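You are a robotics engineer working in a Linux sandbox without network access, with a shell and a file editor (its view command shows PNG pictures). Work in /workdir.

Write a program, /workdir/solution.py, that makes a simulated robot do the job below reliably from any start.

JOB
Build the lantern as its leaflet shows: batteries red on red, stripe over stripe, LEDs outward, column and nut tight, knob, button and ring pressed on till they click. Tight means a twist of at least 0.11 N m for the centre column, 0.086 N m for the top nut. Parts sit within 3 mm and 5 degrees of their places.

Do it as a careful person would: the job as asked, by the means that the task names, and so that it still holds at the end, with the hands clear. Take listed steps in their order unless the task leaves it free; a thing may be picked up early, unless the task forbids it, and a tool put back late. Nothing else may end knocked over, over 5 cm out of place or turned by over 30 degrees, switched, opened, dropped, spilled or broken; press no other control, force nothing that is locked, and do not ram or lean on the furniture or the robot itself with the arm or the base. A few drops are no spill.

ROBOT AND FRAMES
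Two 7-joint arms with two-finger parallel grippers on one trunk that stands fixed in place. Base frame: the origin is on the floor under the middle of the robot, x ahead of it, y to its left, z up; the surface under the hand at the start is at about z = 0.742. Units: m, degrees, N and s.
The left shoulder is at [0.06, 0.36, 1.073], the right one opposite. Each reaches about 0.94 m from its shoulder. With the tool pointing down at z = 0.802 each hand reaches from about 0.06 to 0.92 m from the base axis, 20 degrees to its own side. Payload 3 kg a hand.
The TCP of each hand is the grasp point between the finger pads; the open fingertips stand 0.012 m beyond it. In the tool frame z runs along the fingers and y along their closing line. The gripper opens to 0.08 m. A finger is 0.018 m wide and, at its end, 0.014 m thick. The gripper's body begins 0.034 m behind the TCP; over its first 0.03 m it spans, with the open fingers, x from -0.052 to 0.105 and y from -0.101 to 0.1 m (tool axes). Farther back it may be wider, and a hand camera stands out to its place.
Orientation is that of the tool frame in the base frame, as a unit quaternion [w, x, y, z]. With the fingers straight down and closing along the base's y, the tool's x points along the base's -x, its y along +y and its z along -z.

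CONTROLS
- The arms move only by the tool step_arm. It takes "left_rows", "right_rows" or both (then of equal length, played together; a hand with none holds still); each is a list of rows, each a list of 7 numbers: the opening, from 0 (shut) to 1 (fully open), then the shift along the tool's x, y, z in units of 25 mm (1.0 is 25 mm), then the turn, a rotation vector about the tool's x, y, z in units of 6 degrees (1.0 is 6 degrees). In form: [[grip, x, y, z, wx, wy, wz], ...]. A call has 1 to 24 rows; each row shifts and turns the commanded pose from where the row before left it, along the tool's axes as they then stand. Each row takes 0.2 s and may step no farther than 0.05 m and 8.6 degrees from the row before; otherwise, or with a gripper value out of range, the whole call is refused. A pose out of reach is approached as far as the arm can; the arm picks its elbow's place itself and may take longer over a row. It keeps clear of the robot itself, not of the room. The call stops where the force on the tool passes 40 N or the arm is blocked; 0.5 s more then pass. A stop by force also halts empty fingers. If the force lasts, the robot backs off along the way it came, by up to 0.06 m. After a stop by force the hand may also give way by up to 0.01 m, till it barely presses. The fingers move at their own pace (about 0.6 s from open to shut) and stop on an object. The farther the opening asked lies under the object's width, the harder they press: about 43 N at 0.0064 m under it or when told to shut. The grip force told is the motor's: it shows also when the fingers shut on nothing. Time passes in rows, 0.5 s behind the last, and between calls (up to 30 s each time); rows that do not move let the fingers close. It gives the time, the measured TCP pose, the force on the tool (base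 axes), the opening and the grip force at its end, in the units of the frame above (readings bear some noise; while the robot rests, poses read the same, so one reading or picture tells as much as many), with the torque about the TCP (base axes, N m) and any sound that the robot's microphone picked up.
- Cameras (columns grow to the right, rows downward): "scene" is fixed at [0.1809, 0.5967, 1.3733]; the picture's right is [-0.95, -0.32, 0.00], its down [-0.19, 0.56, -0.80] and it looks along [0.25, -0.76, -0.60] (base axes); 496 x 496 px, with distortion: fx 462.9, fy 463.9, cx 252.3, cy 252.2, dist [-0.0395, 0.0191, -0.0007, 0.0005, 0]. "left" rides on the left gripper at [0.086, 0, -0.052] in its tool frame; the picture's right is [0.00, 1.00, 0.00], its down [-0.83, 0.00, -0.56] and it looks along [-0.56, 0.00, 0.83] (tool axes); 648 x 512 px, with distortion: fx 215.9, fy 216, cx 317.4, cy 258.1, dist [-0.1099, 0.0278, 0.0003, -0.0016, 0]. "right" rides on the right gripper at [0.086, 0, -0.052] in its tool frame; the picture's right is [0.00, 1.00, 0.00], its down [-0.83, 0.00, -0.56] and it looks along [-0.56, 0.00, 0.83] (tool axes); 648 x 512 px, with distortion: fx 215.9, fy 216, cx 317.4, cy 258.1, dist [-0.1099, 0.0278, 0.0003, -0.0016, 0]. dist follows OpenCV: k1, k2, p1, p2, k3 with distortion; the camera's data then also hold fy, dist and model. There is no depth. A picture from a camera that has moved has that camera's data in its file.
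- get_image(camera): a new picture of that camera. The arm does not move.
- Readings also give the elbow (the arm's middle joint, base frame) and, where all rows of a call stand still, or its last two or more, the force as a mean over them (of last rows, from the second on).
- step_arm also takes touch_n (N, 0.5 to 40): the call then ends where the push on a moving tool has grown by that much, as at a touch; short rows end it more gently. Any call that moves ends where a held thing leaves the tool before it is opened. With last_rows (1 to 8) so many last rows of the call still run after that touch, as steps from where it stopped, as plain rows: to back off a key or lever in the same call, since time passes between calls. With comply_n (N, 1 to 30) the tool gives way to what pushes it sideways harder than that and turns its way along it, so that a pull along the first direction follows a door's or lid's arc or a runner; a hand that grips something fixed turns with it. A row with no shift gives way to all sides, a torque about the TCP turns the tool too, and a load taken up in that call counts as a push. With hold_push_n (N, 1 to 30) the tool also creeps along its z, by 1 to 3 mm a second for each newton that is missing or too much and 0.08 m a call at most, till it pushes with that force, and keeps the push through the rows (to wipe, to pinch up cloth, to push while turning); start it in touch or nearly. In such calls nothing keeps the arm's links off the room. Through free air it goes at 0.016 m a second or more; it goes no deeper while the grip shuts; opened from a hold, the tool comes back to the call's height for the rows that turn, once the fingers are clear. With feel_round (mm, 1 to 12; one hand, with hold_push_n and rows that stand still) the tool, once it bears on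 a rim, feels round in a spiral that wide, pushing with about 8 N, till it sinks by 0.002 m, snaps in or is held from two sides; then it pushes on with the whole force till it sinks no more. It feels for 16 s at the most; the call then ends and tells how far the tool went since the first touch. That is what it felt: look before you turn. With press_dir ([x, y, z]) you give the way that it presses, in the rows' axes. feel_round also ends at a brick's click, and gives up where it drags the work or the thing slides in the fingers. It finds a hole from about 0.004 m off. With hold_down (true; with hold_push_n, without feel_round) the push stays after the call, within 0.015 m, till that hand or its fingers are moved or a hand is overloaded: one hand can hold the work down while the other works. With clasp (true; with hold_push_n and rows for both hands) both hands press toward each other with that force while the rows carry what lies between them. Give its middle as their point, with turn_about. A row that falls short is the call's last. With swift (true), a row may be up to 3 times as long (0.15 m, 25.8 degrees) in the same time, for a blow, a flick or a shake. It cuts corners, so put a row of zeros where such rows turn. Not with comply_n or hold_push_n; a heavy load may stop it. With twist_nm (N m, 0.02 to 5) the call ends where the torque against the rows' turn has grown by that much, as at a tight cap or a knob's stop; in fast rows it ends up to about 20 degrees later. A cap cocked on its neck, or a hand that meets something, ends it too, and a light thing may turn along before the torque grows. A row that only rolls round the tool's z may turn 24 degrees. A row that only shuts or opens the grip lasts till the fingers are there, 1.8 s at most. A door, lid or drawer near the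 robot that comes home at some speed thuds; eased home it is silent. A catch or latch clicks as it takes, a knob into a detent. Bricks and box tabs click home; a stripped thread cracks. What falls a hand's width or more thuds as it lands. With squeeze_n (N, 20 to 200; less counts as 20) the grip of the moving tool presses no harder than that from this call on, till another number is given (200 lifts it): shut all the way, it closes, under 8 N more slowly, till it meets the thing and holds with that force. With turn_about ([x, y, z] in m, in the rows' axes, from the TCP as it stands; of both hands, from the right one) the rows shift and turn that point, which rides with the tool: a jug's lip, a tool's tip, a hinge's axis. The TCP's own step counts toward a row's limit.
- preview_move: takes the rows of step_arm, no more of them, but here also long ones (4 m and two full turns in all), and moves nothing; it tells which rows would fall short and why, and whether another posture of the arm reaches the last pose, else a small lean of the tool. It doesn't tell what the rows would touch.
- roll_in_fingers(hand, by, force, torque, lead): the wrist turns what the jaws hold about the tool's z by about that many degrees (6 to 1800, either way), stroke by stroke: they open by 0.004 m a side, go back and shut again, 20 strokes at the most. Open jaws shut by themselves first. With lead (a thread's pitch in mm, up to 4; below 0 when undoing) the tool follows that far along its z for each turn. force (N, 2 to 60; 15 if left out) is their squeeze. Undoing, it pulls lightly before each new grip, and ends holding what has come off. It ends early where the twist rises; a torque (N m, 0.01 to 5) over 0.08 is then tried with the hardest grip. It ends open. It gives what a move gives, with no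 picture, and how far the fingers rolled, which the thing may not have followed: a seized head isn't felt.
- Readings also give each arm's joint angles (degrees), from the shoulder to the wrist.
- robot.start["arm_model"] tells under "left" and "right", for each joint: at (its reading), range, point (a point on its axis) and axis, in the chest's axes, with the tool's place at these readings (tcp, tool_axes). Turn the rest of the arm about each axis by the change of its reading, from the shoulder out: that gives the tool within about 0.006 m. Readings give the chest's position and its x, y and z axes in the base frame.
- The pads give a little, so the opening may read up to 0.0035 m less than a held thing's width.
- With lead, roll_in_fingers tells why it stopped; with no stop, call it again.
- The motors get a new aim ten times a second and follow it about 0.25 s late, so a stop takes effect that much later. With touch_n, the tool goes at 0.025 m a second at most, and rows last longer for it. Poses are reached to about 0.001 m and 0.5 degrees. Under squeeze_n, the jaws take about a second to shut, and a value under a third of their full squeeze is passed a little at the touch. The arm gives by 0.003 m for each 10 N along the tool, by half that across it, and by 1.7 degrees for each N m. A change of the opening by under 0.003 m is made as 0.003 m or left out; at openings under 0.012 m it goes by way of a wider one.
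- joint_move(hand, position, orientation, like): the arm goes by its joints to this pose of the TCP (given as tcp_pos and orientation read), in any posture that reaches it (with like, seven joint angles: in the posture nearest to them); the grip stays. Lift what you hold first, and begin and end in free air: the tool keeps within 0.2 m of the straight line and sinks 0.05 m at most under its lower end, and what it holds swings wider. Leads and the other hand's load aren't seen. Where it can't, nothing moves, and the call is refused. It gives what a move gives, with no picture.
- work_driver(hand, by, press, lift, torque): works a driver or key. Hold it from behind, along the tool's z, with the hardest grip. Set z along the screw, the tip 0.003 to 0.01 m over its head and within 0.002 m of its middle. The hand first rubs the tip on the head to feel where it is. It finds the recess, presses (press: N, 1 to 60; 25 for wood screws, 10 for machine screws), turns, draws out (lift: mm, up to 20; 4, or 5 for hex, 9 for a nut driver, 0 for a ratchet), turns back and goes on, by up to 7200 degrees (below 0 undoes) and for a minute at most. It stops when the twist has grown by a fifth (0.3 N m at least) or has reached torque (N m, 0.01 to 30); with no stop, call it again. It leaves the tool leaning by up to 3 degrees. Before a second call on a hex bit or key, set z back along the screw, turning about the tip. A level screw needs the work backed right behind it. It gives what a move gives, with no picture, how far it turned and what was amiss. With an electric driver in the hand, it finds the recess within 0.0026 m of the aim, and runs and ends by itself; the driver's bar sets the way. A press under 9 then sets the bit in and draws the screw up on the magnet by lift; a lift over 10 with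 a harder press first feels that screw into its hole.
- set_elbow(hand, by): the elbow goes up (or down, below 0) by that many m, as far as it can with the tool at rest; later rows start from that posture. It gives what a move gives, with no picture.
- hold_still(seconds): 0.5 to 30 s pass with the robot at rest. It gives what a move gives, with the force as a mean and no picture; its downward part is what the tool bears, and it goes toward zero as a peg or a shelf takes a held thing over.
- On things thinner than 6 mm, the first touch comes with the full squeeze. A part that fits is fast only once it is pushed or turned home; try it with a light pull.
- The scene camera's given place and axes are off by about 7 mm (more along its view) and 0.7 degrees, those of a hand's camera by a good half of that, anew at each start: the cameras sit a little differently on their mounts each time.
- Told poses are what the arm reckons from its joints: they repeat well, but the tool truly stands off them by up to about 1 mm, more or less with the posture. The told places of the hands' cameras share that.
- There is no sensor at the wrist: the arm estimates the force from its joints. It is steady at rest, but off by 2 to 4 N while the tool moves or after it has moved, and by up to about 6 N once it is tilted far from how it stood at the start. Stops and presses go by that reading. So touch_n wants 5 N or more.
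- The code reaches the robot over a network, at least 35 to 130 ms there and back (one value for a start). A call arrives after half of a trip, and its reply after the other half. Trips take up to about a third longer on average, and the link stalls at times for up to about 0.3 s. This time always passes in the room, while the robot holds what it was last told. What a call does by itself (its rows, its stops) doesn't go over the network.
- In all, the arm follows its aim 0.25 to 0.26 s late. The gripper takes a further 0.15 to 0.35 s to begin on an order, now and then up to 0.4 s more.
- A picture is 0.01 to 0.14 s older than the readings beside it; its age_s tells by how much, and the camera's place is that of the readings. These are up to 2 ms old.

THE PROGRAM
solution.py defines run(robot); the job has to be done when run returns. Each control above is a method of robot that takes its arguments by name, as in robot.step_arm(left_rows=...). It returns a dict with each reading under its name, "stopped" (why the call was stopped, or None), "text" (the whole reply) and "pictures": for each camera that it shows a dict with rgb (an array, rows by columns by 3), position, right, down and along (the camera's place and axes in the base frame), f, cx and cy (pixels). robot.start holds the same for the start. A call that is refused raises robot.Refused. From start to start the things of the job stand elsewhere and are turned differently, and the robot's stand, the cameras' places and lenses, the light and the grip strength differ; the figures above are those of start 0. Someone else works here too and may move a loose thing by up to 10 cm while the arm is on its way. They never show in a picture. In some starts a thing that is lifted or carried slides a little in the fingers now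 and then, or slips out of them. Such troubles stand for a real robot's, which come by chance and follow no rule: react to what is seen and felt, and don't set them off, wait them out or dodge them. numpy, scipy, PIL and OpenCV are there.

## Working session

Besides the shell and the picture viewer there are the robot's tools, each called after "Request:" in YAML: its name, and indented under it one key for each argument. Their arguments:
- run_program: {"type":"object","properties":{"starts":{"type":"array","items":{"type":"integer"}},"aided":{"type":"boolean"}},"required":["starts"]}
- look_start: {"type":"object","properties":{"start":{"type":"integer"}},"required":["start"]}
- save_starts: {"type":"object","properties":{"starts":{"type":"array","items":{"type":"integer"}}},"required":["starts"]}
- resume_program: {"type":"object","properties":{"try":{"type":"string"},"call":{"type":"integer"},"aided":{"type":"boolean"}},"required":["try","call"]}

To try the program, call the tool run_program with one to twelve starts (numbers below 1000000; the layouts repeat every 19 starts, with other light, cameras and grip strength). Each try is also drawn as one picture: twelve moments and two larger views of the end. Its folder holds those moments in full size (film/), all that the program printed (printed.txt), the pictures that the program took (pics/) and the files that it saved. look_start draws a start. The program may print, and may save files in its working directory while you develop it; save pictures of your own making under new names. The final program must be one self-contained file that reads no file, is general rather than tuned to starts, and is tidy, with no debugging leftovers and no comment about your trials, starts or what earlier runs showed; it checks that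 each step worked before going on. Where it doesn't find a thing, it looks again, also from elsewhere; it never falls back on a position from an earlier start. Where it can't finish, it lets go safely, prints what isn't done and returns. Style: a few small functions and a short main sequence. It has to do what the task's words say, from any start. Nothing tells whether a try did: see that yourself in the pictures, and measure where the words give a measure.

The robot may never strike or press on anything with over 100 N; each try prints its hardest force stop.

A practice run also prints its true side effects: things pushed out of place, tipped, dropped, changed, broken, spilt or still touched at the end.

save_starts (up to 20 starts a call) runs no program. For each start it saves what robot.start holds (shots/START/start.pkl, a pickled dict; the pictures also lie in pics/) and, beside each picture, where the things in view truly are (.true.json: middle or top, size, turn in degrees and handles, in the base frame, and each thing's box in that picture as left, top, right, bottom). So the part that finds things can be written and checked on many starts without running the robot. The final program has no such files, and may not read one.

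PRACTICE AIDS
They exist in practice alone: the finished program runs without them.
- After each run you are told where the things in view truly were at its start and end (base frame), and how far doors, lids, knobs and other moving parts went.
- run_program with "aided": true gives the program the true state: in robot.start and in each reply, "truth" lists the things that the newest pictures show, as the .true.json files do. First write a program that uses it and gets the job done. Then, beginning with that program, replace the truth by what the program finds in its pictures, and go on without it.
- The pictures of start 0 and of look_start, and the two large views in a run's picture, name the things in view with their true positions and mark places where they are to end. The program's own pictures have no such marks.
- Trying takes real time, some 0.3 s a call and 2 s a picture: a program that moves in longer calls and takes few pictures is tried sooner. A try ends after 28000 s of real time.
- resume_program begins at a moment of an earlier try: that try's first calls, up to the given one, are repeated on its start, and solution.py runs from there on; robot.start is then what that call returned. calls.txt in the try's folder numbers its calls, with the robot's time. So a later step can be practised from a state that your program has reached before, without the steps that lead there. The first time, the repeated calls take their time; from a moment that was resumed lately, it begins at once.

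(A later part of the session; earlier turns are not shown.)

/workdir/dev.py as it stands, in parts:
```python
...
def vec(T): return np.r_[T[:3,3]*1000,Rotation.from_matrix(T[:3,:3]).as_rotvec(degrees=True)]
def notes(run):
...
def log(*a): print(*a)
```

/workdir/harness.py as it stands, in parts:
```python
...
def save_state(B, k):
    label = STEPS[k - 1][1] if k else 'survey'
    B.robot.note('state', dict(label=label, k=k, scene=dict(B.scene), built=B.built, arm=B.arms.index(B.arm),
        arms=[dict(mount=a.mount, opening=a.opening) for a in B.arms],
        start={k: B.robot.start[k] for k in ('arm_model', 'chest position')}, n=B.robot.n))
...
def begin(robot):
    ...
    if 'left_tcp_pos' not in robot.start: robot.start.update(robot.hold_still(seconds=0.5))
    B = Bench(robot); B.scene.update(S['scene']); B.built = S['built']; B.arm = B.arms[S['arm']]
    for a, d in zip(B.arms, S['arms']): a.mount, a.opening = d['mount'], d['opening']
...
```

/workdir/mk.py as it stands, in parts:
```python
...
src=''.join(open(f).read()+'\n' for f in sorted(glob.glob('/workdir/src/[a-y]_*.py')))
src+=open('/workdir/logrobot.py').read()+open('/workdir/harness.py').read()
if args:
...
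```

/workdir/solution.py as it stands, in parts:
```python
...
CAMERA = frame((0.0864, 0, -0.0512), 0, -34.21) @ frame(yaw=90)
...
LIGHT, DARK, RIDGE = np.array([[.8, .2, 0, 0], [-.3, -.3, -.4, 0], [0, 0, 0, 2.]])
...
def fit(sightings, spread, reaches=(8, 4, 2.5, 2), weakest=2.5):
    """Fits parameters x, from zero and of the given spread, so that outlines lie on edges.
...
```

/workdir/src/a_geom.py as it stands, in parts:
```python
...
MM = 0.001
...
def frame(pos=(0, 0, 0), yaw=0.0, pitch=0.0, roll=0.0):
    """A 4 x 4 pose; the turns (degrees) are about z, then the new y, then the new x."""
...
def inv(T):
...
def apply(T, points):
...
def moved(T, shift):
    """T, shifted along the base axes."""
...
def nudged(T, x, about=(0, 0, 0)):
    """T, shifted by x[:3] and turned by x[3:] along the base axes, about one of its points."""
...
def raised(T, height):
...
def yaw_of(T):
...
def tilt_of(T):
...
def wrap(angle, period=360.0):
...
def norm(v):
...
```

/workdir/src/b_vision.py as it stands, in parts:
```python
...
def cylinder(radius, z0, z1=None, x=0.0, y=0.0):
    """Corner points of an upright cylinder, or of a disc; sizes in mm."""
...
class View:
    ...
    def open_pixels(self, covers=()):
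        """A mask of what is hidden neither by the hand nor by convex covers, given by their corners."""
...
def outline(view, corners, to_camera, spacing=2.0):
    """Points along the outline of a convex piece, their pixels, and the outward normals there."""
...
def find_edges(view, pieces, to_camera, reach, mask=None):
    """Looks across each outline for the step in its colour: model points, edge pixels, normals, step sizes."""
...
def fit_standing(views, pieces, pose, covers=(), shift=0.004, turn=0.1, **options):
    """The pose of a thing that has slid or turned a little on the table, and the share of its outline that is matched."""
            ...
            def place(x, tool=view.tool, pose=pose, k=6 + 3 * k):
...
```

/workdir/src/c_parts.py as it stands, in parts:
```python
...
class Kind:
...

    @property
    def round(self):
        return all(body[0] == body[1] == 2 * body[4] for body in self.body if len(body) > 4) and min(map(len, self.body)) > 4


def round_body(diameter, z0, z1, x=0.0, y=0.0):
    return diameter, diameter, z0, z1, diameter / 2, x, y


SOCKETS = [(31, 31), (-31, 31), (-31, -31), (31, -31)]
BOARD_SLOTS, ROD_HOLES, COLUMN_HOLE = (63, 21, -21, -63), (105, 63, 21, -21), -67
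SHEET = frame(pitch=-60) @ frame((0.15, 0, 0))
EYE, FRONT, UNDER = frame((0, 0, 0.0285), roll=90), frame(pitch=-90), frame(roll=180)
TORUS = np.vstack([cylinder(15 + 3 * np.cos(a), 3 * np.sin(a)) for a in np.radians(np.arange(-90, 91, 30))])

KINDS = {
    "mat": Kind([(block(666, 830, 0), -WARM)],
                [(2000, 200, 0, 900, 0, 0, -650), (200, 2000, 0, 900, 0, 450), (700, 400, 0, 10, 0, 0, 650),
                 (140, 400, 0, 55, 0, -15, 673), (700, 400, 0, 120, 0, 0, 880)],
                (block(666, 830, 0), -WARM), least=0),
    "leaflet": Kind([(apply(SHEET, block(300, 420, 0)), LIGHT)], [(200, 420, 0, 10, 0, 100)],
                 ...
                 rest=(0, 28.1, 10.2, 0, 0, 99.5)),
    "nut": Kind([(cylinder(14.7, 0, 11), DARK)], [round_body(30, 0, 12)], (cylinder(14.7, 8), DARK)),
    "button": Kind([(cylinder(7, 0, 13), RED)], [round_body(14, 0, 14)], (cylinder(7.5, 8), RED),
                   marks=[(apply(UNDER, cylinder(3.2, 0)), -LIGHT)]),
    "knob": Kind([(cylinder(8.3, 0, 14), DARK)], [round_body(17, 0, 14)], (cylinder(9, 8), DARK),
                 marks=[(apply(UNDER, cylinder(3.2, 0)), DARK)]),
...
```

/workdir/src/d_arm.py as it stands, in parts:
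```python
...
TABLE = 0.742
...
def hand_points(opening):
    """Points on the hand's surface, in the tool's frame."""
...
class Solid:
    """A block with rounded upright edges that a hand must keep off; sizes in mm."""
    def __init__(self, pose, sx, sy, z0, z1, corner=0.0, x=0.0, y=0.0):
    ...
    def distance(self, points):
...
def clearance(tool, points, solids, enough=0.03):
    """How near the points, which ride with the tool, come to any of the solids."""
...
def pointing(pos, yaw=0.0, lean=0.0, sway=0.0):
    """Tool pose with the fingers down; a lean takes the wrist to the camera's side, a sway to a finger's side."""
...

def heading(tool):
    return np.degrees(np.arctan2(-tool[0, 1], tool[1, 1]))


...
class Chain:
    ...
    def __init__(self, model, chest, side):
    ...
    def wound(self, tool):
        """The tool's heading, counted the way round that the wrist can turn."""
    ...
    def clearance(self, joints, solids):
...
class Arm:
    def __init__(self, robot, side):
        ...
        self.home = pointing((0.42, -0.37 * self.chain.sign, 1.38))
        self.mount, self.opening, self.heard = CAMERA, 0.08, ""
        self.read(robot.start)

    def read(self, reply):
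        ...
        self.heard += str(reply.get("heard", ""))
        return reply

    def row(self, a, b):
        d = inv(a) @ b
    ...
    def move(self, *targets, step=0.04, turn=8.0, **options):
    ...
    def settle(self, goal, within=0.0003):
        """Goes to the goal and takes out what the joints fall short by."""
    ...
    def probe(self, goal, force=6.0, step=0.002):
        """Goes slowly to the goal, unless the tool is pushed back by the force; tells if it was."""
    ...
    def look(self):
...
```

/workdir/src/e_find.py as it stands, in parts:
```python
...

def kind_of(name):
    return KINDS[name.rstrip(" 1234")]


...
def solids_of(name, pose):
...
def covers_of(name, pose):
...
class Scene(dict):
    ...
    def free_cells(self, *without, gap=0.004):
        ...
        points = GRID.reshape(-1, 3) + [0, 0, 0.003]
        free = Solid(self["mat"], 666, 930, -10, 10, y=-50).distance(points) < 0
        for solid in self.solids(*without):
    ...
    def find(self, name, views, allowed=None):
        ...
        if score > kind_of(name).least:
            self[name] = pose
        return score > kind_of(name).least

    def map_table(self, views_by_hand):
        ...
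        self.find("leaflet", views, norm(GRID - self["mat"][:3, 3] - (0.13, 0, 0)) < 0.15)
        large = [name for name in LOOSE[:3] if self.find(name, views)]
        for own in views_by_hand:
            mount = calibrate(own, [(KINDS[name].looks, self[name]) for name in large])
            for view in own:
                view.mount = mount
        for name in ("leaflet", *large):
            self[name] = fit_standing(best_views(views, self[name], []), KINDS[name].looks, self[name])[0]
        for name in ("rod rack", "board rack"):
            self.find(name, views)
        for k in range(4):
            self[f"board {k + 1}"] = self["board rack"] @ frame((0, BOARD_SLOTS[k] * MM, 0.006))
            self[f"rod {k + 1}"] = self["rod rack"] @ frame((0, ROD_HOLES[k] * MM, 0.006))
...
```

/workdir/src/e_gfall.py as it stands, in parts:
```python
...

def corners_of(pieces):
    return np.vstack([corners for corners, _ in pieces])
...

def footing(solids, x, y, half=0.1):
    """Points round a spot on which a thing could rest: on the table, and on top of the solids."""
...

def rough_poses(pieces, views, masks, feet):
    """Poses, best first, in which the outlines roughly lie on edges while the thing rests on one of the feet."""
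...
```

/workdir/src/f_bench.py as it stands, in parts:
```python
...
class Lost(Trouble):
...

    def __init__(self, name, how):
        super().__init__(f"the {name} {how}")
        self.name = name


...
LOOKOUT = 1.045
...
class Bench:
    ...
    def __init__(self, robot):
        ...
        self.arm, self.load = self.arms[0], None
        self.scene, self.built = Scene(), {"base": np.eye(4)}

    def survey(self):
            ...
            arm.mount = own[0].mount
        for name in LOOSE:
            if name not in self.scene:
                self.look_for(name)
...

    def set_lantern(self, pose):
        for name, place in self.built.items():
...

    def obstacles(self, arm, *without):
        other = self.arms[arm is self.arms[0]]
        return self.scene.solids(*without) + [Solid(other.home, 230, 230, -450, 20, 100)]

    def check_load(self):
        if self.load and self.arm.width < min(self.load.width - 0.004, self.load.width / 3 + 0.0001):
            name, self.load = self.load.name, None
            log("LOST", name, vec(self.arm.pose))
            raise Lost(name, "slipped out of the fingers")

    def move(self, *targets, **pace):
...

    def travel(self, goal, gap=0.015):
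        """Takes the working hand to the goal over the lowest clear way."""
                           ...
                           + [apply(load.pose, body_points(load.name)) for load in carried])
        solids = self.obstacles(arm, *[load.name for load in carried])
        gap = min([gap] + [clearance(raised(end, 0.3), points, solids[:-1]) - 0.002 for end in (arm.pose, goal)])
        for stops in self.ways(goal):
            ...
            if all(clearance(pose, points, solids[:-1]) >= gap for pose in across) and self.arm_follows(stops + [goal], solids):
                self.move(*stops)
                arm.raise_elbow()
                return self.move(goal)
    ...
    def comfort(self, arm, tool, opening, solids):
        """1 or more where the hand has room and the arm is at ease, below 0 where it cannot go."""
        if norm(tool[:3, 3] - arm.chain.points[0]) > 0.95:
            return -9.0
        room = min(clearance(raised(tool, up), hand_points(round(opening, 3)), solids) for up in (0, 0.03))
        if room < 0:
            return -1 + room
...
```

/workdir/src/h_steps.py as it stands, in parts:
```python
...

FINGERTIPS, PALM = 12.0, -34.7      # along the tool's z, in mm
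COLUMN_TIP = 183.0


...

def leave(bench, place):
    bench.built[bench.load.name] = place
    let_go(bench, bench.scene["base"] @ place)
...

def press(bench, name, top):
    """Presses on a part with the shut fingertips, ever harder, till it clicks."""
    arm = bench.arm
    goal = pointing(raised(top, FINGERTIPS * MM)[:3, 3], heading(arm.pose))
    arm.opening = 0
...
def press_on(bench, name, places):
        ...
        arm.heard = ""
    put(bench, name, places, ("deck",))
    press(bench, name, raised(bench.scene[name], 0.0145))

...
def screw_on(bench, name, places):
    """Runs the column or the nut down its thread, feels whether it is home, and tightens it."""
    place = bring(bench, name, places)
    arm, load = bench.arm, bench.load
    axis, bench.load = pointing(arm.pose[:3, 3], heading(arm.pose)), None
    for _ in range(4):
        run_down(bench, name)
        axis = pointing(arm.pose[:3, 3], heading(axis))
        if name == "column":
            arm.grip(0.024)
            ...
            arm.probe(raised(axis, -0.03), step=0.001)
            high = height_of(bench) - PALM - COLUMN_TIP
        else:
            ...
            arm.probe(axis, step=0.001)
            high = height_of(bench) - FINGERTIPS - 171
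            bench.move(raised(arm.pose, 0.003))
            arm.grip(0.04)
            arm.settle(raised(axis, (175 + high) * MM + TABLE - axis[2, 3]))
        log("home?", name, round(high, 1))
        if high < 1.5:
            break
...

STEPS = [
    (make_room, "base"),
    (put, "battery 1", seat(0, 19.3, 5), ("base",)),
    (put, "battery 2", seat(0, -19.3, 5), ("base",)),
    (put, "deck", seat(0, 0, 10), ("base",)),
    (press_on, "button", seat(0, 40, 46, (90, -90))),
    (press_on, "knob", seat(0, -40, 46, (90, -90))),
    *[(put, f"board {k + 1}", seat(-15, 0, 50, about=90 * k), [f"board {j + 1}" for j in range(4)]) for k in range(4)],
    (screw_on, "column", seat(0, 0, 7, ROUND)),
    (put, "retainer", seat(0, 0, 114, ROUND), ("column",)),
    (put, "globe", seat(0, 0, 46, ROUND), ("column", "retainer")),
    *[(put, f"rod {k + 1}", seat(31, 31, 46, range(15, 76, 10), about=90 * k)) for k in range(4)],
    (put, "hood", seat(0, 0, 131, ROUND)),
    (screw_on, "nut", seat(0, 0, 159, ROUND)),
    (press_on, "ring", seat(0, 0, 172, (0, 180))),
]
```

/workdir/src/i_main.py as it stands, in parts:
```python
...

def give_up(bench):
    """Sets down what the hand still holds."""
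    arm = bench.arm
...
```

```bash
cd /workdir && python3 - <<'E'
from sub import sub
# ---- parts
sub('c_parts.py','''    "nut": Kind([(cylinder(14.7, 0, 11), DARK)], [round_body(30, 0, 12)], (cylinder(14.7, 8), DARK)),''',
'''    "nut": Kind([(cylinder(14.8, 3.5, 11), GREY + DARK), (cylinder(3.6, 11), DARK)], [round_body(30, 0, 12)],
                (cylinder(14.7, 8), DARK), marks=[(apply(UNDER, cylinder(3.6, 0)), DARK)]),''')
sub('c_parts.py','(cylinder(8.3, 0, 14), DARK)','(cylinder(8.2, 0, 13), DARK)')
sub('c_parts.py','''    @property
    def round(self):
        return all(body[0] == body[1] == 2 * body[4] for body in self.body if len(body) > 4) and min(map(len, self.body)) > 4
''','''    @property
    def round(self):
        return all(len(body) > 4 and body[0] == 2 * body[4] for body in self.body)

    @property
    def pieces(self):
        return self.looks + list(self.marks)

    @property
    def corners(self):
        return np.vstack([corners for corners, _ in self.pieces])

    @property
    def middle(self):
        return (self.corners.min(0) + self.corners.max(0)) / 2
''')
# ---- fallen
s=open('src/e_gfall.py').read()
a=s.index('def corners_of'); b=s.index('def footing')
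s=s[:a]+s[b:]
a=s.index('def rough_poses')
s=s[:a]+'''def rough_poses(kind, views, masks, feet):
    """Poses, best first, in which the outlines roughly lie on edges while the thing rests on one of the feet."""
    pieces = [piece for piece in kind.looks if np.ptp(piece[0], axis=0).min() > MM][:4]
    maps = [[edge_maps(view, colour, mask) for _, colour in pieces] for view, mask in zip(views, masks)]
    found = []
    for fall in FALLS:
        turned = apply(fall, kind.corners)
        pose, score = moved(fall, -turned[turned[:, 2] < turned[:, 2].min() + MM].mean(0)), 0
        for view, mask, own in zip(views, masks, maps):
            to_camera = inv(view.camera)
            centres = (view.K @ apply(to_camera, feet).T).astype(np.float32)
            for (corners, _), edges in zip(pieces, own):
                points, _, normals = outline(view, corners, to_camera @ moved(pose, feet.mean(0)), 6.0)
                way = np.round(np.arctan2(normals[:, 1:], normals[:, :1]) * 8 / np.pi).astype(int) % 16
                u, v, w = centres[:, None] + (view.K @ to_camera[:3, :3] @ apply(pose, points).T).astype(np.float32)[..., None]
                v, u = (np.clip(a / np.maximum(w, 0.01) + 0.5, 0, size - 1).astype(int) for a, size in zip((v, u), mask.shape))
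                score = score + (edges[way, v, u] - 0.4).sum(0)
        found += [(score[k], moved(pose, feet[k])) for k in np.argsort(score)[-2:]]
    return [pose for _, pose in sorted(found, key=lambda entry: -entry[0])], pieces


def distinct(kind, poses, solids, count):
    """The first poses that lie neither inside a solid nor in nearly the same room as an earlier one."""
    kept, size, middle = [], np.ptp(kind.corners, axis=0), kind.middle
    for pose in poses:
        room = np.r_[apply(pose, middle), ((pose[:3, :3] * size) @ pose[:3, :3].T).ravel() / 3]
        if len(kept) < count and all(norm(room - other) > 0.007 for other, _ in kept) and clearance(pose, middle[None], solids) > 0:
            kept.append((room, pose))
    return [pose for _, pose in kept]


def evidence(views, masks, pieces, pose):
    """By how many more of the outlines' points lie on an edge than do not, and how many there are."""
    steps = np.concatenate([find_edges(view, pieces, inv(view.camera) @ pose, 1.5, mask)[3] for view, mask in zip(views, masks)])
    return np.sum(np.clip(steps / 5, 0, 1) - 0.45), len(steps)


def fit_fallen(views, masks, pieces, middle, poses, reaches):
    """The poses near the given ones in which the outlines lie on edges, best first."""
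    fitted = []
    for pose in poses:
        x, _ = fit([(view, mask, pieces, lambda x, c=inv(view.camera): c @ nudged(pose, x, middle))
                    for view, mask in zip(views, masks)], [0.005] * 3 + [0.2] * 3, reaches)
        fitted.append(nudged(pose, x, middle))
    return sorted(fitted, key=lambda pose: -evidence(views, masks, pieces, pose)[0])


def laid_flat(kind, pose):
    """The pose in which a thing would rest on the table, on the side that is lowest."""
    down = pose[:3, np.argmax(np.abs(pose[2, :3]))]
    turn = np.cross(down * np.sign(down[2]), (0, 0, 1))
    pose = nudged(pose, [0, 0, 0, *turn / np.sinc(np.arcsin(norm(turn)) / np.pi)], kind.middle)
    return raised(pose, TABLE - apply(pose, kind.corners)[:, 2].min())


def search_fallen(kind, views, covers, solids, spot, likely):
    """The pose of a thing that lies anyhow near a spot, or near one of the likely poses, and how well it matches there."""
    masks, middle = [view.open_pixels(covers) for view in views], kind.middle

    def worth(pose):
        """A long thing does not stand on its head, and its foot stays near where it came down."""
        unlikely = 100 * (middle[2] > 0.03 and tilt_of(pose) > 125) + 100 * norm((pose - likely[0])[:2, 3])
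        return evidence(views, masks, kind.pieces, pose)[0] - unlikely * (middle[2] > 0.03)

    poses, pieces = rough_poses(kind, views, masks, footing(solids, *spot))
    poses = fit_fallen(views, masks, pieces, middle, distinct(kind, poses, solids, 25), (7, 4, 2.5))
    poses = [pose @ frame(middle) @ flip @ frame((0, 0, slide) - middle) for pose in distinct(kind, poses, solids, 5)
             for flip in FLIPS for slide in ((-0.018, -0.009, 0, 0.009, 0.018) if middle[2] > 0.06 else (0,))]
    poses = fit_fallen(views, masks, kind.pieces, middle, poses, (4, 2.5, 2))
    pose = max(poses + fit_fallen(views, masks, kind.pieces, middle, likely, (8, 5, 3, 2)), key=worth)
    if kind.round:
        pose = pose @ frame(yaw=np.degrees(np.arctan2(pose[2, 1], pose[2, 0])))
    flat = fit_standing(views, kind.pieces, laid_flat(kind, pose), covers, reaches=(3, 2, 2))[0]
    (lying, _), (leaning, count) = evidence(views, masks, kind.pieces, flat), evidence(views, masks, kind.pieces, pose)
    log("flat?", round(lying), round(leaning), count)
    return flat if lying > 0.9 * leaning else pose, leaning / max(count, 50)
'''
open('src/e_gfall.py','w').write(s)
# ---- arm
sub('d_arm.py','self.mount, self.opening, self.heard = CAMERA, 0.08, ""','self.mount, self.opening, self.heard, self.dropped = CAMERA, 0.08, "", False')
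sub('d_arm.py','''        return reply

    def row''','''        self.dropped |= f"({self.side} hand): the held thing left" in (reply.get("stopped") or "")
        return reply

    def row''')
sub('d_arm.py','''def heading(tool):''','''def backed(tool, distance):
    return tool @ frame((0, 0, -distance))


def heading(tool):''')
sub('e_find.py','''def kind_of(name):
    return KINDS[name.rstrip(" 1234")]''','''def family(name):
    return name.rstrip(" 1234")


def kind_of(name):
    return KINDS[family(name)]''')
sub('e_find.py','free = Solid(self["mat"], 666, 930, -10, 10, y=-50).distance(points) < 0','free = Solid(self["mat"], 746, 970, -10, 10, y=-30).distance(points) < 0')
sub('e_find.py','''            self.find(name, views)
        for k in range(4):
            self[f"board {k + 1}"] = self["board rack"] @ frame((0, BOARD_SLOTS[k] * MM, 0.006))
            self[f"rod {k + 1}"] = self["rod rack"] @ frame((0, ROD_HOLES[k] * MM, 0.006))
        self["column"] = self["rod rack"] @ frame((0, COLUMN_HOLE * MM, 0.006))
        for name in LOOSE[3:]:
            self.find(name, views)
''','''            self.find(name, views)
        for name in LOOSE[3:]:
            self.find(name, views)
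''')
sub('e_find.py','''            self[name] = pose
        return''','''            self[name] = pose
            self.update({part: pose @ frame((0, y * MM, 0.006)) for part, y in RACKS.get(name, {}).items()})
        return''')
sub('e_find.py','''        for name in ("rod rack", "board rack"):
            self.find(name, views)
        for name in LOOSE[3:]:
''','''        for name in (*RACKS, *LOOSE[3:]):
''')
sub('c_parts.py','''BOARD_SLOTS, ROD_HOLES, COLUMN_HOLE = (63, 21, -21, -63), (105, 63, 21, -21), -67''',
'''RACKS = {"rod rack": {"rod 1": 105, "rod 2": 63, "rod 3": 21, "rod 4": -21, "column": -67},
         "board rack": {"board 1": 63, "board 2": 21, "board 3": -21, "board 4": -63}}''')
# ---- bench
s=open('src/f_bench.py').read()
a=s.index('        for name in LOOSE:\n'); b=s.index('    def set_lantern')
s=s[:a]+'''        self.look_again([name for name in (*RACKS, *LOOSE) if name not in self.scene])

    def look_again(self, missing):
        """Looks at the table from ever more sides for things that have not shown yet."""
        views = []
        for x, y, yaw in MORE_VIEWS:
            if missing:
                self.use(self.arms[int(y < 0)])
                self.travel(pointing((x, y, LOOKOUT), yaw, -15))
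                views.append(self.arm.look())
                missing = [name for name in missing if not self.scene.find(name, views)]
        if missing:
            raise Trouble(f"the {missing[0]} is nowhere to be seen")

    def look_round(self, x, y, solids):
        """Pictures of a spot from three sides, each from as near as the hand can get."""
        self.use(self.arms[int(y < 0)])
        arm, views = self.arm, []
        solids, bearing = self.obstacles(arm) + solids, arm.chain.bearing(frame((x, y, 0)))
        middle = bearing + 45 * arm.chain.sign
        for yaw in middle + np.array([-115, 0, 115]) * np.sign(middle - arm.chain.wound(arm.pose) + 0.01):
            for height, back in itertools.product((0.13, 0.17, 0.21, 0.25, 0.29), (0, 0.05, -0.05, 0.1)):
                tool = pointing(apply(frame((x, y, TABLE + height), bearing), (-back, 0, 0)), yaw)
                if self.comfort(arm, tool, arm.opening, solids) > 0.6:
                    self.travel(tool, solids)
                    views.append(arm.look())
                    break
        return views

    def look_for(self, name, *likely):
        """Finds a thing that has fallen or was moved, first round the likely poses, then ever farther from the first."""
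        spots = [apply(self.scene["mat"], (x, y, 0))[:2] for x in (-0.24, -0.08, 0.08) for y in np.arange(-0.4, 0.41, 0.16)]
        likely = [*likely, self.scene.pop(name)]
        twins = self.scene.covers(*[other for other in self.scene if family(other) != family(name)])
        for spot in [likely[0][:2, 3]] + sorted(spots, key=lambda spot: norm(spot - likely[0][:2, 3])):
            views = self.look_round(*spot, [solid for pose in likely for solid in solids_of(name, pose)])
            pose, score = search_fallen(kind_of(name), views, twins, self.scene.solids(), spot, likely) if views[1:] else (None, 0)
            log("look for", name, spot, len(views), round(score, 2), views[1:] and (vec(pose), apply(pose, kind_of(name).middle) * 1000, round(tilt_of(pose))))
            if score > 0.2:
                self.scene[name] = pose
                self.fallen.add(name)
                return
        raise Trouble(f"the {name} is nowhere to be seen")

'''+s[b:]
open('src/f_bench.py','w').write(s)
sub('f_bench.py','''    def __init__(self, name, how):
        super().__init__(f"the {name} {how}")
        self.name = name
''','''    def __init__(self, name, how, *likely):
        super().__init__(f"the {name} {how}")
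        self.name, self.likely = name, likely
''')
sub('f_bench.py','self.scene, self.built = Scene(), {"base": np.eye(4)}','self.scene, self.built, self.fallen = Scene(), {"base": np.eye(4)}, set()')
sub('f_bench.py','''    def obstacles(self, arm, *without):
        other = self.arms[arm is self.arms[0]]
        return self.scene.solids(*without) + [Solid(other.home, 230, 230, -450, 20, 100)]
''','''    def other(self, arm):
        return self.arms[arm is self.arms[0]]

    def obstacles(self, arm, *without):
        return [Solid(self.other(arm).home, 230, 230, -450, 20, 100)] + self.scene.solids(*without)
''')
sub('f_bench.py','''        if self.load and self.arm.width < min(self.load.width - 0.004, self.load.width / 3 + 0.0001):
            name, self.load = self.load.name, None
            log("LOST", name, vec(self.arm.pose))
            raise Lost(name, "slipped out of the fingers")
''','''        arm, load = self.arm, self.load
        if load and (arm.dropped or arm.width < max(load.width - 0.004, 0.00035)):
            self.load, last = None, arm.pose @ load.pose
            log("LOST", load.name, vec(arm.pose), arm.width, arm.reply["t"])
            arm.opening = min(load.width + 0.004, 0.08)
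            arm.move(backed(arm.pose, 0.03), step=0.01)
            raise Lost(load.name, "slipped out of the fingers", frame((*last[:2, 3], TABLE + 0.006), yaw_of(last)))
''')
sub('f_bench.py','''    def travel(self, goal, gap=0.015):''','''    def travel(self, goal, solids=None, gap=0.015):''')
sub('f_bench.py','''        solids = self.obstacles(arm, *[load.name for load in carried])
''','''        solids = solids or self.obstacles(arm, *[load.name for load in carried])
''')
s=open('src/f_bench.py').read().replace('solids[:-1]','solids[1:]'); open('src/f_bench.py','w').write(s)
sub('f_bench.py','''                self.move(*stops)
''','''                self.move(*stops, step=0.025 if carried else 0.04)
''')
sub('f_bench.py','''        if norm(tool[:3, 3] - arm.chain.points[0]) > 0.95:
            return -9.0
        room = min(clearance(raised(tool, up), hand_points(round(opening, 3)), solids) for up in (0, 0.03))
''','''        points = hand_points(round(opening, 3))
        if norm(tool[:3, 3] - arm.chain.points[0]) > 0.95 or tool[2, 2] > -0.45 or apply(tool, points)[:, 2].min() < TABLE - MM:
            return -9.0
        room = min(clearance(pose, points, solids) for pose in (tool, backed(tool, 0.03)))
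''')
E
cat > src/g_grips.py <<'E'
# ---------------------------------------------------------------- grips, and plans for them

ROUND = tuple(range(0, 360, 15))
FINGERTIPS, PALM = 0.0123, -0.0347      # along the tool's z


@dataclass
class Grip:
    pose: np.ndarray        # of the tool, in the part's frame
    width: float            # between the pads
    opening: float          # on the way to it


def grips(width, wider, heights, headings=(0,), lean=0):
    """Grips across a part's axis; sizes in mm."""
    return [Grip(pointing((0, 0, height * MM), yaw, lean), width * MM, min(width + wider, 80) * MM)
            for height in heights for yaw in headings]


@dataclass
class Part:
    """How a kind of part is handled; sizes in mm."""
    placing: list           # grips with which it is put in
    pinches: list           # grips that, at any lean, serve to move it over the table
    rim: float              # how far over its seat it stops if it misses
    over: float             # how far over its seat it is lined up
    spins: tuple = tuple(frame(yaw=yaw) for yaw in ROUND)    # turns that leave it the same
    passing: tuple = ()     # grips with which it is picked up lying and passed to the other hand
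    free: float = 12        # how much wider the fingers are opened to let it go
    stop: float = 0         # how far over its seat the hand's way ends
    squeeze: float = 200


ALONG, ACROSS, FIXED = (90, -90), (0, 180), (np.eye(4),)
RIMS = [Grip(frame(yaw=yaw) @ pointing((0.0447, 0, 0.0255), turn), 0.002, 0.018) for yaw in ROUND[::6] for turn in ALONG]
PARTS = {
    "base": Part([], RIMS, 0, 30, FIXED),
    "battery": Part(grips(64.8, 15, [30], ALONG), grips(64.8, 15, [17.5, 30], ALONG) + grips(21.5, 14, [17.5, 30], ACROSS),
                    11, 50, FIXED, free=15),
    "deck": Part(grips(50.7, 20, [50], ALONG), grips(50.7, 20, [50], ALONG + ACROSS), 25, 60, FIXED, free=16),
    "button": Part(grips(12.9, 16, [17]), grips(12.9, 12, [7, 17], ROUND), 10, 45, free=6, stop=1.2),
    "knob": Part(grips(15.8, 16, [17]), grips(15.8, 12, [7, 17], ROUND), 10, 45, free=5, stop=1.2),
    "board": Part(grips(1.2, 19, [64], ALONG), grips(13.5, 10, [9, 25, 45, 61], ACROSS) + grips(1.2, 12, [9, 35, 62], ALONG),
                  10.5, 40, FIXED, grips(13.5, 10, [30, 20], ACROSS, 90)),
    "column": Part(grips(7.6, 16, [160]), grips(7, 12, [15, 40, 160], ROUND) + grips(15.6, 10, [65, 85, 105], ROUND),
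                   54, 125, passing=grips(15.6, 10, [90, 105, 70], ROUND, 90), stop=5),
    "retainer": Part(grips(48.6, 21, [19]), grips(48.6, 16, [6.5, 19], ROUND), 70, 90, stop=15.3),
    "globe": Part(grips(57.6, 22, [91]), grips(57.6, 20, [45, 70, 91], ROUND), 138, 158, free=16, stop=11.3, squeeze=20),
    "rod": Part(grips(5.6, 16, [85]), grips(5.6, 10, [9, 27, 45, 64, 82], ROUND), 16, 50,
                Part.spins + tuple(frame((0, 0, 0.091), yaw, 180) for yaw in ROUND), grips(5.6, 10, [45, 33], ROUND, 90), free=10),
    "hood": Part(grips(34.4, 21, [30]), grips(34.4, 21, [30], ROUND), 53, 70, free=15),
    "nut": Part(grips(29, 16, [16]), grips(29, 14, [7, 16], ROUND), 24, 50, stop=7),
    "ring": Part(grips(5.6, 18, [40], ACROSS), grips(15.6, 10, [2], ALONG) + grips(35, 12, [28.5], ALONG) + grips(5.6, 12, [43], ACROSS),
                 11, 40, FIXED, grips(15.6, 10, [2], ALONG, 90), stop=1.5),
}


def part_of(name):
    return PARTS[family(name)]


def lowest(pose, points):
    return apply(pose, points)[:, 2].min()


def above_table(pose, candidates):
    """Those grips on a thing that come from above, raised till the fingertips clear the table."""
    for grip in candidates:
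        tool, points = pose @ grip.pose, hand_points(round(grip.opening, 3))
        if tool[2, 2] < -0.69 and abs(tool[2, 1]) < 0.35:
            lift = max(0, TABLE - lowest(tool, points[points[:, 2] > 0]))
            on_pad = -lift * tool[2, :3]
            if abs(on_pad[0]) < 0.0075 and on_pad[2] < 0.012 and lowest(raised(tool, lift), points[points[:, 2] < -0.03]) > TABLE + 0.003:
                yield Grip(inv(pose) @ raised(tool, lift), grip.width, grip.opening)


def leaning_grips(name, pose):
    """All grips that serve to move a thing, however it lies."""
    own = solids_of(name, np.eye(4))
    for lean in ROUND[:1 if name == "base" else None]:
        for grip in above_table(pose, [Grip(g.pose @ frame(pitch=-lean), g.width, g.opening) for g in part_of(name).pinches]):
            if lean == 0 or clearance(grip.pose, hand_points(round(grip.opening, 3)), own) > 0.002:
                yield grip


@dataclass
class Plan:
    worth: float = -1.0     # about 1 if it is easy, below 0 if it cannot be done
    name: str = None
    arm: Arm = None
    grip: Grip = None
    spin: np.ndarray = None     # the turn that the thing is taken to have
    target: int = 0
    second: Grip = None     # the other hand's grip, if it is passed on


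def best(plans):
    return max(plans, key=lambda plan: plan.worth, default=Plan())


def placings(bench, arm, name, targets, snug):
    """How easy it is to hold a thing at the easiest of the targets, with each grip; snug are the things that it fits into."""
    part, solids = part_of(name), bench.obstacles(arm, name, *snug)
    return [(*max((bench.comfort(arm, target @ grip.pose, grip.width + part.free * MM, solids), k) for k, target in enumerate(targets)), grip)
            for grip in part.placing]


def plan_direct(bench, name, targets, snug, without=()):
    """The best way for one hand to bring a thing to one of the targets."""
    plans, pose = [], bench.scene[name]
    for arm in bench.arms:
        solids = bench.obstacles(arm, name, *without, *snug[:99 * (norm((pose - targets[0])[:3, 3]) < 0.015)])
        for put, k, grip in placings(bench, arm, name, targets, snug):
            for spin in part_of(name).spins:
                pick = bench.comfort(arm, pose @ spin @ grip.pose, grip.opening, solids) if put > 0 and tilt_of(pose @ spin) < 30 else -1
                plans.append(Plan(min(pick, put) + 0.1 * max(pick, put) + 0.03 * (arm is bench.arm), name, arm, grip, spin, k))
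    return best(plans)


def plan_passing(bench, name, targets, snug):
    """The best way for one hand to pick up a lying thing and for the other to bring it to one of the targets."""
    plans, part = [], part_of(name)
    for arm in bench.arms:
        put, k, second = max(placings(bench, bench.other(arm), name, targets, snug), key=lambda option: option[0])
        solids = bench.obstacles(arm, name)
        for spin in part.spins[::len(ROUND)]:
            pose = bench.scene[name] @ spin
            for grip in above_table(pose, part.passing):
                pick = bench.comfort(arm, pose @ grip.pose, grip.opening, solids) - 3 * abs((pose @ grip.pose)[2, 1])
                plans.append(Plan(min(pick, put) - 10 * abs((grip.pose - part.passing[0].pose)[2, 3]), name, arm, grip, spin, k, second))
    return best(plans)


def setting_down(name, hold):
    """What is missing at best if a held thing is to come down as it should lie, and the tool's pose for that, over the origin."""
    kind, points, options = kind_of(name), hand_points(0.04), []
    for lean in range(-60, 61, 5):
        tool = pointing((0, 0, 0), 0, lean)
        thing = lowest(tool @ hold, kind.corners)
        floor = min(thing, lowest(tool, points[points[:, 2] > 0]))
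        if lowest(tool, points[points[:, 2] < -0.03]) > floor + 0.004:
            miss = abs(tilt_of(tool @ hold) - 90 * bool(part_of(name).passing)) + 2 * (thing - floor) / MM
            options.append((miss + abs(lean) / 10, moved(tool, (*-apply(tool @ hold, kind.middle)[:2], TABLE - floor))))
    return min(options, key=lambda option: option[0])


def plan_shift(bench, name):
    """The best way to pick a thing up so as to set it down elsewhere, turned toward the way it should lie."""
    plans, pose = [], bench.scene[name]
    solids = [bench.obstacles(arm, name) for arm in bench.arms]
    for grip in leaning_grips(name, pose):
        tool = pose @ grip.pose
        for arm, near in zip(bench.arms, solids):
            pick = bench.comfort(arm, tool, grip.opening, near)
            if pick > 0.1:
                cost = setting_down(name, inv(grip.pose))[0] / 100 + 2 * abs(tool[2, 1]) + 3 * norm(grip.pose[:3, 3] - kind_of(name).middle)
                plans.append(Plan(3 + min(pick, 0.6) + 0.1 * pick - cost + tool[2, 2] ** 2 / 5, name, arm, grip, np.eye(4)))
    return best(plans)


def free_spot(bench, name, arm):
    """The freest spot on the table: for the base between the arms, for a part in easy reach of the arm."""
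    spots = GRID[::10, ::10].reshape(-1, 3)
    spots = spots[Solid(bench.scene["mat"], 540, 680, -10, 10).distance(spots) < 0]
    gaps = np.min([solid.distance(spots + (0, 0, height)) - height / 3 for solid in bench.scene.solids(name)
                   for height in (0, 0.1)], axis=0)
    reach, other = (norm((spots - hand.chain.points[0])[:, :2]) for hand in (arm, bench.other(arm)))
    if name == "base":
        easy = (np.maximum(reach, other) < 0.72) & (np.abs(spots[:, 1]) < 0.13) & (spots[:, 0] > 0.36)
    else:
        easy = (reach > 0.42) & (reach < 0.66) & (np.abs(spots[:, 1] - arm.home[1, 3] / 2) < 0.2)
    return spots[np.argmax(np.minimum(gaps, 0.11) - 0.01 * norm(spots - bench.scene[name][:3, 3]) - ~easy)]
E
cat > src/g_handling.py <<'E'
# ---------------------------------------------------------------- taking things and putting them in place

PECKS = sorted(itertools.product(np.arange(-3, 4) * 1.2 * MM, np.arange(-2, 3) * MM), key=lambda p: np.hypot(p[0], 1.5 * p[1]))


def rack_of(name):
    return next((rack for rack in RACKS if name in RACKS[rack]), None)


def see_on_table(bench, name):
    """Corrects a thing's pose by a picture from near; a thing in a rack goes by its rack."""
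    scene, seen = bench.scene, rack_of(name) or name
    options = dict(shift=0.001, turn=0.005, reaches=(4, 2.5, 2)) if rack_of(name) else {}
    pose, share = fit_standing([bench.arm.look()], kind_of(seen).looks, scene[seen], scene.covers(name, seen), **options)
    log("see", name, (pose - scene[seen])[:2, 3] * 1000, round(share, 2))
    if share < kind_of(seen).least:
        raise Lost(name, "is not where it was")
    scene[name] = pose @ inv(scene[seen]) @ scene[name]


def close_on(arm, name, grip):
    """Shuts the fingers on a thing; what they then hold, if it is as wide as it should be."""
    arm.grip(0, squeeze_n=part_of(name).squeeze)
    arm.dropped = False
    log("gripped", name, arm.side, round(arm.width * 1000, 1), vec(arm.pose), arm.joints, arm.reply["t"])
    if abs(arm.width - grip.width) < 0.003 and arm.width > 0.0004:
        return Load(name, inv(grip.pose), arm.width)
    arm.grip(grip.opening)


def take(bench, plan):
    """Picks a thing up."""
    arm, name, grip, scene = plan.arm, plan.name, plan.grip, bench.scene
    bench.use(arm)
    scene[name], arm.opening = scene[name] @ plan.spin, grip.opening
    hover = raised(backed(scene[name] @ grip.pose, 0.025), 0.025)
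    if name in bench.fallen:
        bench.travel(hover)
    else:
        bench.travel(pointing(hover[:3, 3], yaw_of(scene[name])) if family(name) == "board" else hover)
        see_on_table(bench, name)
    goal = scene[name] @ grip.pose
    bench.move(raised(backed(goal, 0.025), 0.025), backed(goal, 0.025))
    if not arm.probe(raised(goal, 0.004), 8, 0.0025):
        if name == "base" or lowest(goal, hand_points(round(grip.opening, 3))) < TABLE + 0.002:
            arm.settle(raised(goal, 0.004))
            arm.probe(raised(goal, -0.004), step=0.001)
            log("floor", (arm.pose - goal)[:3, 3] * 1000, arm.force)
            goal = raised(goal, (arm.pose - goal)[2, 3] + 0.0002)
        arm.settle(goal, 0.0006)
        bench.load = close_on(arm, name, grip)
    if not bench.load:
        bench.move(backed(goal, 0.04), step=0.01)
        raise Lost(name, "was missed by the fingers")
    bench.load.pose[0, 3] = (inv(arm.pose) @ scene[name])[0, 3]
    bench.move(moved(arm.pose, 0.05 * (scene[name] if tilt_of(scene[name]) < 30 else np.eye(4))[:3, 2]), step=0.01)


def let_go(bench, pose):
    """Opens the fingers on a thing that now stands at the pose, and draws the hand back."""
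    arm, load = bench.arm, bench.load
    bench.load, bench.scene[load.name] = None, pose
    arm.grip(min(load.width + part_of(load.name).free * MM, 0.08))
    bench.move(backed(arm.pose, 0.05), step=0.01)


def touch_table(bench, tool):
    """Lowers the held thing onto a free spot, with the tool as given over the origin; tells how much too soon it touched."""
    arm, load = bench.arm, bench.load
    spot, solids = free_spot(bench, load.name, arm) * (1, 1, 0), bench.obstacles(arm, load.name)

    def worth(goal):
        """A lying thing is best left with its foot toward the robot."""
        return (min(bench.comfort(arm, goal, load.width + 0.016, solids), 0.7) + 0.2 * (goal @ load.pose)[0, 2]
                - abs(wrap(heading(goal) - heading(arm.pose))) / 2000)

    goal = max((frame(spot, yaw) @ tool for yaw in ROUND[::2]), key=worth)
    bench.travel(raised(goal, 0.02))
    arm.probe(raised(goal, -0.004), step=0.001)
    bench.check_load()
    log("table", load.name, vec(goal), (arm.pose - goal)[:3, 3] * 1000)
    return (arm.pose - goal)[2, 3]


def set_down(bench):
    """Puts the held thing on a free spot, as near as can be to the way it should lie."""
    load = bench.load
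    touch_table(bench, setting_down(load.name, load.pose)[1])
    pose = bench.arm.pose @ load.pose
    let_go(bench, laid_flat(kind_of(load.name), pose))
    bench.fallen.discard(load.name)
    if tilt_of(pose) > 3:
        raise Lost(load.name, "has to be found again")


def shift(bench, name):
    """Moves a thing to a free spot; False if no hand can do so."""
    plan = plan_shift(bench, name)
    log("shift", name, round(plan.worth, 2), plan.arm and (vec(plan.grip.pose), setting_down(name, inv(plan.grip.pose))[0]))
    if plan.worth > 0:
        take(bench, plan)
        set_down(bench)
    return plan.worth > 0


def meeting(bench, second):
    """Where the working hand shows its load to the other one, which is to take it by the second grip, and both hands' poses."""
    giver, taker, load = bench.arm, bench.other(bench.arm), bench.load
    solids, options = bench.scene.solids(load.name), []
    spins = [spin for spin in part_of(load.name).spins[:len(ROUND)] if abs((load.pose @ spin @ second.pose)[1, 1]) < 0.1]
    for x, y, height, spin in itertools.product((0.4, 0.5, 0.6), (-0.1, 0, 0.1), (0.13, 0.18, 0.23, 0.3), spins):
        given = pointing((x, y, TABLE + height), 90 * giver.chain.sign, 45)
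        taken = given @ load.pose @ spin @ second.pose
        ease = min(bench.comfort(arm, raised(tool, -0.03), 0.03, solids) for arm, tool in ((giver, given), (taker, taken)))
        options.append((min(ease, 1.2) + 3 * min(norm((given - bench.scene["base"])[:2, 3]), 0.18) - height, given, taken))
    log("meeting", round(max(o[0] for o in options), 2))
    return max(options, key=lambda option: option[0])[1:]


def hand_over(bench, second):
    """Passes the held thing to the other hand."""
    giver, taker, name = bench.arm, bench.other(bench.arm), bench.load.name
    given, taken = meeting(bench, second)
    bench.travel(given)
    goal, taker.opening, load = giver.pose @ inv(given) @ taken, second.opening, None
    if taker.move(backed(goal, 0.12)) and taker.move(backed(goal, 0.025), step=0.02) and not taker.probe(goal, 8, 0.0025):
        taker.settle(goal, 0.0006)
        load = close_on(taker, name, second)
    giver.read(taker.reply)
    log("handed", vec(giver.pose), giver.joints, giver.force, taker.force, giver.width, taker.reply["stopped"])
    if load:
        giver.grip(giver.width + 0.012)
        bench.arm, bench.load = taker, load
    idle = bench.other(bench.arm)
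    idle.move(backed(idle.pose, 0.03), step=0.01)
    idle.move(backed(idle.pose, 0.09), idle.home)
    bench.arm.read(idle.reply)
    bench.check_load()
    if not load:
        set_down(bench)


def see_lantern(bench):
    """Corrects the lantern's pose by the uppermost of its large parts; False if that does not show there."""
    top = next(name for name in ("hood", "deck", "base") if name in bench.built)
    load = bench.load
    covers = bench.scene.covers(*list(bench.built)[:list(bench.built).index(top) + 1], load.name)
    covers += covers_of(load.name, bench.arm.pose @ load.pose)
    pose, share = fit_standing([bench.arm.look()], KINDS[top].looks, bench.scene[top], covers, turn=0.001 if top == "hood" else 0.1)
    log("lantern", top, vec(inv(bench.scene[top]) @ pose)[[0, 1, 5]], round(share, 2))
    if share > 0.4:
        bench.set_lantern(pose @ inv(bench.built[top]))
    return share > 0.4


def feel_in(bench, goal, pecks):
    """Lowers the held part to the goal, or beside it by one peck after the other; tells if it got there."""
    arm, part = bench.arm, part_of(bench.load.name)
    up = part.rim + 10
    bench.move(raised(goal, part.over * MM), raised(goal, (up + 5) * MM))
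    for peck in pecks:
        aim = moved(goal, apply(frame(yaw=heading(goal)), (*peck, 0)))
        arm.settle(raised(aim, up * MM))
        touched = arm.probe(raised(aim, (part.stop - 7) * MM), step=0.001 if part.rim < 30 else 0.002)
        bench.check_load()
        high = (arm.pose - aim)[2, 3] / MM
        log("lower", bench.load.name, np.array(peck) * 1000, touched, "high", round(high - part.stop, 1), (arm.pose - aim)[:2, 3] * 1000, arm.force, arm.joints)
        if touched and high < part.stop + 3:
            return True
        up = max(high, part.rim) + 3
        bench.move(raised(arm.pose, (up - high) * MM), step=0.01)
    return False


def lower(bench, place):
    """Lines the held part up over its place and lowers it; if it stays too high, it may have slid down in the fingers."""
    load = bench.load
    back = 0.065 if load.name in ("deck", "hood", "nut", "ring") else 0
    for pecks in (PECKS[:3], PECKS[:15], PECKS):
        bench.travel(raised(bench.scene["base"] @ place @ inv(load.pose), part_of(load.name).over * MM) @ frame((-back, 0, 0)))
        if not see_lantern(bench):
            raise Trouble("the lantern is not where it was")
        if feel_in(bench, bench.scene["base"] @ place @ inv(load.pose), pecks):
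            return
        slid = touch_table(bench, frame((0, 0, TABLE)) @ inv(load.pose))
        load.pose = moved(load.pose, (0, 0, slid * (abs(slid) > 0.001)))
    raise Trouble(f"the {load.name} does not go in")


def free_up(bench, name, targets, snug):
    """Moves a part that is hard to get at, or else a loose thing that stands in its way."""
    if (name in bench.fallen or not rack_of(name)) and shift(bench, name):
        return True
    near = [other for other in LOOSE if other not in (name, *bench.built) and norm((bench.scene[other] - bench.scene[name])[:3, 3]) < 0.2]
    return any(plan_direct(bench, name, targets, snug, [other]).worth > 0.25 and shift(bench, other) for other in near)


def fetch(bench, kind, targets, snug):
    """Gets a part of a kind into a hand and returns the number of its target; None if something had to be moved first."""
    names = [name for name in bench.scene if family(name) == kind and name not in bench.built]
    plan = best(plan_direct(bench, name, targets, snug) for name in names)
    if plan.worth < 0.25 and part_of(kind).passing:
        plan = best([plan] + [plan_passing(bench, name, targets, snug) for name in names])
    log("plan", plan.name, round(plan.worth, 2), bool(plan.second))
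    if plan.worth < 0.25 and any(free_up(bench, name, targets, snug) for name in names):
        return None
    if plan.worth < 0:
        raise Trouble(f"no hand can get at the {kind}")
    take(bench, plan)
    if plan.second:
        hand_over(bench, plan.second)
    return plan.target


def bring(bench, kind, places, snug=()):
    """Fetches a part and lowers it into one of its places; the hand still holds it, unless it fell right into place."""
    for _ in range(10):
        try:
            k = fetch(bench, kind, [raised(bench.scene["base"] @ place, part_of(kind).stop * MM) for place in places], snug)
            if k is not None:
                lower(bench, places[k])
                bench.built[bench.load.name] = places[k]
                return bench.load.name
        except Lost as lost:
            log("lost:", lost)
            seat = bench.scene["base"] @ places[0]
            bench.look_for(lost.name, *lost.likely or [bench.scene[lost.name]], *[seat] * (family(lost.name) == kind))
            offset = inv(seat) @ bench.scene[lost.name]
            if kind in ("retainer", "globe") and norm(offset[:3, 3]) < 0.003 and tilt_of(offset) < 5:
                bench.built[kind] = places[0]
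                return kind
    raise Trouble(f"the {kind} could not be brought")
E
python3 - <<'E'
s=open('/workdir/src/h_steps.py').read()
a=s.index('def leave'); b=s.index('def press(')
s=s[:a]+'''def leave(bench):
    if bench.load:
        let_go(bench, bench.scene["base"] @ bench.built[bench.load.name])


def make_room(bench, name):
    """Moves the base between the arms, if one of them could not reach it well."""
    for _ in range(4):
        x, y = bench.scene[name][:2, 3]
        try:
            if abs(y) < 0.16 and np.hypot(x - 0.06, abs(y) + 0.36) < 0.745 or not shift(bench, name):
                return
        except Lost as lost:
            bench.look_for(name, *lost.likely)


def put(bench, kind, places, snug=()):
    bring(bench, kind, places, snug)
    leave(bench)


'''+s[b:]
s=s.replace('''FINGERTIPS, PALM = 12.0, -34.7      # along the tool's z, in mm
COLUMN_TIP = 183.0
''','''COLUMN_TIP, NUT_TOP = TABLE + 0.183, TABLE + 0.1707
''')
s=s.replace('raised(top, FINGERTIPS * MM)','raised(top, FINGERTIPS)')
s=s.replace('press(bench, name, raised(bench.scene[name], 0.0145))','press(bench, name, raised(bench.scene[name], kind_of(name).corners[:, 2].max() + 0.0012))')
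s=s.replace('''    place = bring(bench, name, places)
    arm, load = bench.arm, bench.load
    axis, bench.load = pointing(arm.pose[:3, 3], heading(arm.pose)), None
''','''    bring(bench, name, places)
    arm, load, bench.load = bench.arm, bench.load, None
    axis, slid = pointing(arm.pose[:3, 3], heading(arm.pose)), load.pose[2, 3] - part_of(name).placing[0].pose[2, 3]
    if slid > 0.002:
        arm.grip(load.width + 0.008)
        arm.settle(raised(axis, -slid))
''')
s=s.replace('high = height_of(bench) - PALM - COLUMN_TIP','high = arm.pose[2, 3] - PALM - COLUMN_TIP')
s=s.replace('high = height_of(bench) - FINGERTIPS - 171','high = arm.pose[2, 3] - FINGERTIPS - NUT_TOP')
s=s.replace('arm.settle(raised(axis, (175 + high) * MM + TABLE - axis[2, 3]))','arm.settle(raised(axis, NUT_TOP + 0.0043 + high - axis[2, 3]))')
s=s.replace('round(high, 1))\n        if high < 1.5:','round(high * 1000, 1))\n        if high < 0.0015:')
s=s.replace('    leave(bench, place)\n','    leave(bench)\n')
a=s.index('STEPS = [')
s=s[:a]+'''STEPS = [
    (make_room, "base"),
    *[(put, "battery", seat(0, y, 5), ["base"]) for y in (19.3, -19.3)],
    (put, "deck", seat(0, 0, 10), ["base"]),
    (press_on, "button", seat(0, 40, 46, ALONG)),
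    (press_on, "knob", seat(0, -40, 46, ALONG)),
    *[(put, "board", seat(-15, 0, 50, about=turn), list(RACKS["board rack"])) for turn in (0, 90, 180, 270)],
    (screw_on, "column", seat(0, 0, 7, ROUND)),
    (put, "retainer", seat(0, 0, 114, ROUND), ["column"]),
    (put, "globe", seat(0, 0, 46, ROUND), ["column", "retainer"]),
    *[(put, "rod", seat(31, 31, 46, range(15, 76, 10), about=turn)) for turn in (0, 90, 180, 270)],
    (put, "hood", seat(0, 0, 131, ROUND)),
    (screw_on, "nut", seat(0, 0, 159, ROUND)),
    (press_on, "ring", seat(0, 0, 172, ACROSS)),
]
'''
s=s.replace('put(bench, name, places, ("deck",))','put(bench, name, places, ["deck"])')
open('/workdir/src/h_steps.py','w').write(s)
s=open('/workdir/src/i_main.py').read()
a=s.index('def give_up'); b=s.index('def run')
s=s[:a]+s[b:]
s=s.replace('        give_up(bench)\n    bench.park()','''    for tidy in [set_down] * bool(bench.load) + [Bench.park]:
        with contextlib.suppress(Trouble, robot.Refused):
            tidy(bench)''')
open('/workdir/src/i_main.py','w').write(s)
s=open('/workdir/src/a_geom.py').read(); open('/workdir/src/a_geom.py','w').write('import contextlib\n'+s)
h=open('/workdir/harness.py').read()
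h=h.replace("label = STEPS[k - 1][1] if k else 'survey'","label = STEPS[k - 1][1] if k else 'survey'\n    same = [s[1] for s in STEPS]\n    if k and same.count(label) > 1: label += ' %d' % same[:k].count(label)")
h=h.replace("built=B.built, arm=","built=B.built, fallen=B.fallen, arm=").replace("B.built = S['built'];","B.built = S['built']; B.fallen = S.get('fallen', set());")
open('/workdir/harness.py','w').write(h)
E
cat > x_ring.py <<'E'
_begin = begin
def begin(robot):
    B, k = _begin(robot)
    r = KINDS['ring'].rest
    B.scene['ring'] = B.scene['ring'] @ frame(yaw=-90) @ frame(np.array(r[:3]) * MM, *r[3:])
    return B, k
E
python3 - <<'E'
from dev import *
r=KINDS['ring'].rest; R=frame(np.array(r[:3])*MM,*r[3:]); print(apply(R,[[0,0,0],[0,0,0.0285]])*1000, apply(R,KINDS['ring'].corners)[:,2].min()*1000, tilt_of(R))
print([(d['label'],d['n'],d['k']) for k,n,d in notes('023_start45') if k=='state'])
E
```

```text
[[ 0.   28.1  10.2 ]
 [ 0.   -0.01  5.5 ]] -0.08347509727768022 99.5
[('survey', 16, 0), ('base', 36, 1), ('battery 1', 74, 2), ('battery 2', 92, 3), ('deck', 117, 4), ('button', 147, 5), ('knob', 259, 6), ('board 1', 282, 7), ('board 2', 303, 8), ('board 3', 325, 9), ('board 4', 346, 10), ('column', 388, 11), ('retainer', 410, 12), ('globe', 432, 13), ('rod 1', 453, 14), ('rod 2', 474, 15), ('rod 3', 498, 16), ('rod 4', 519, 17), ('hood', 541, 18), ('nut', 640, 19)]
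```

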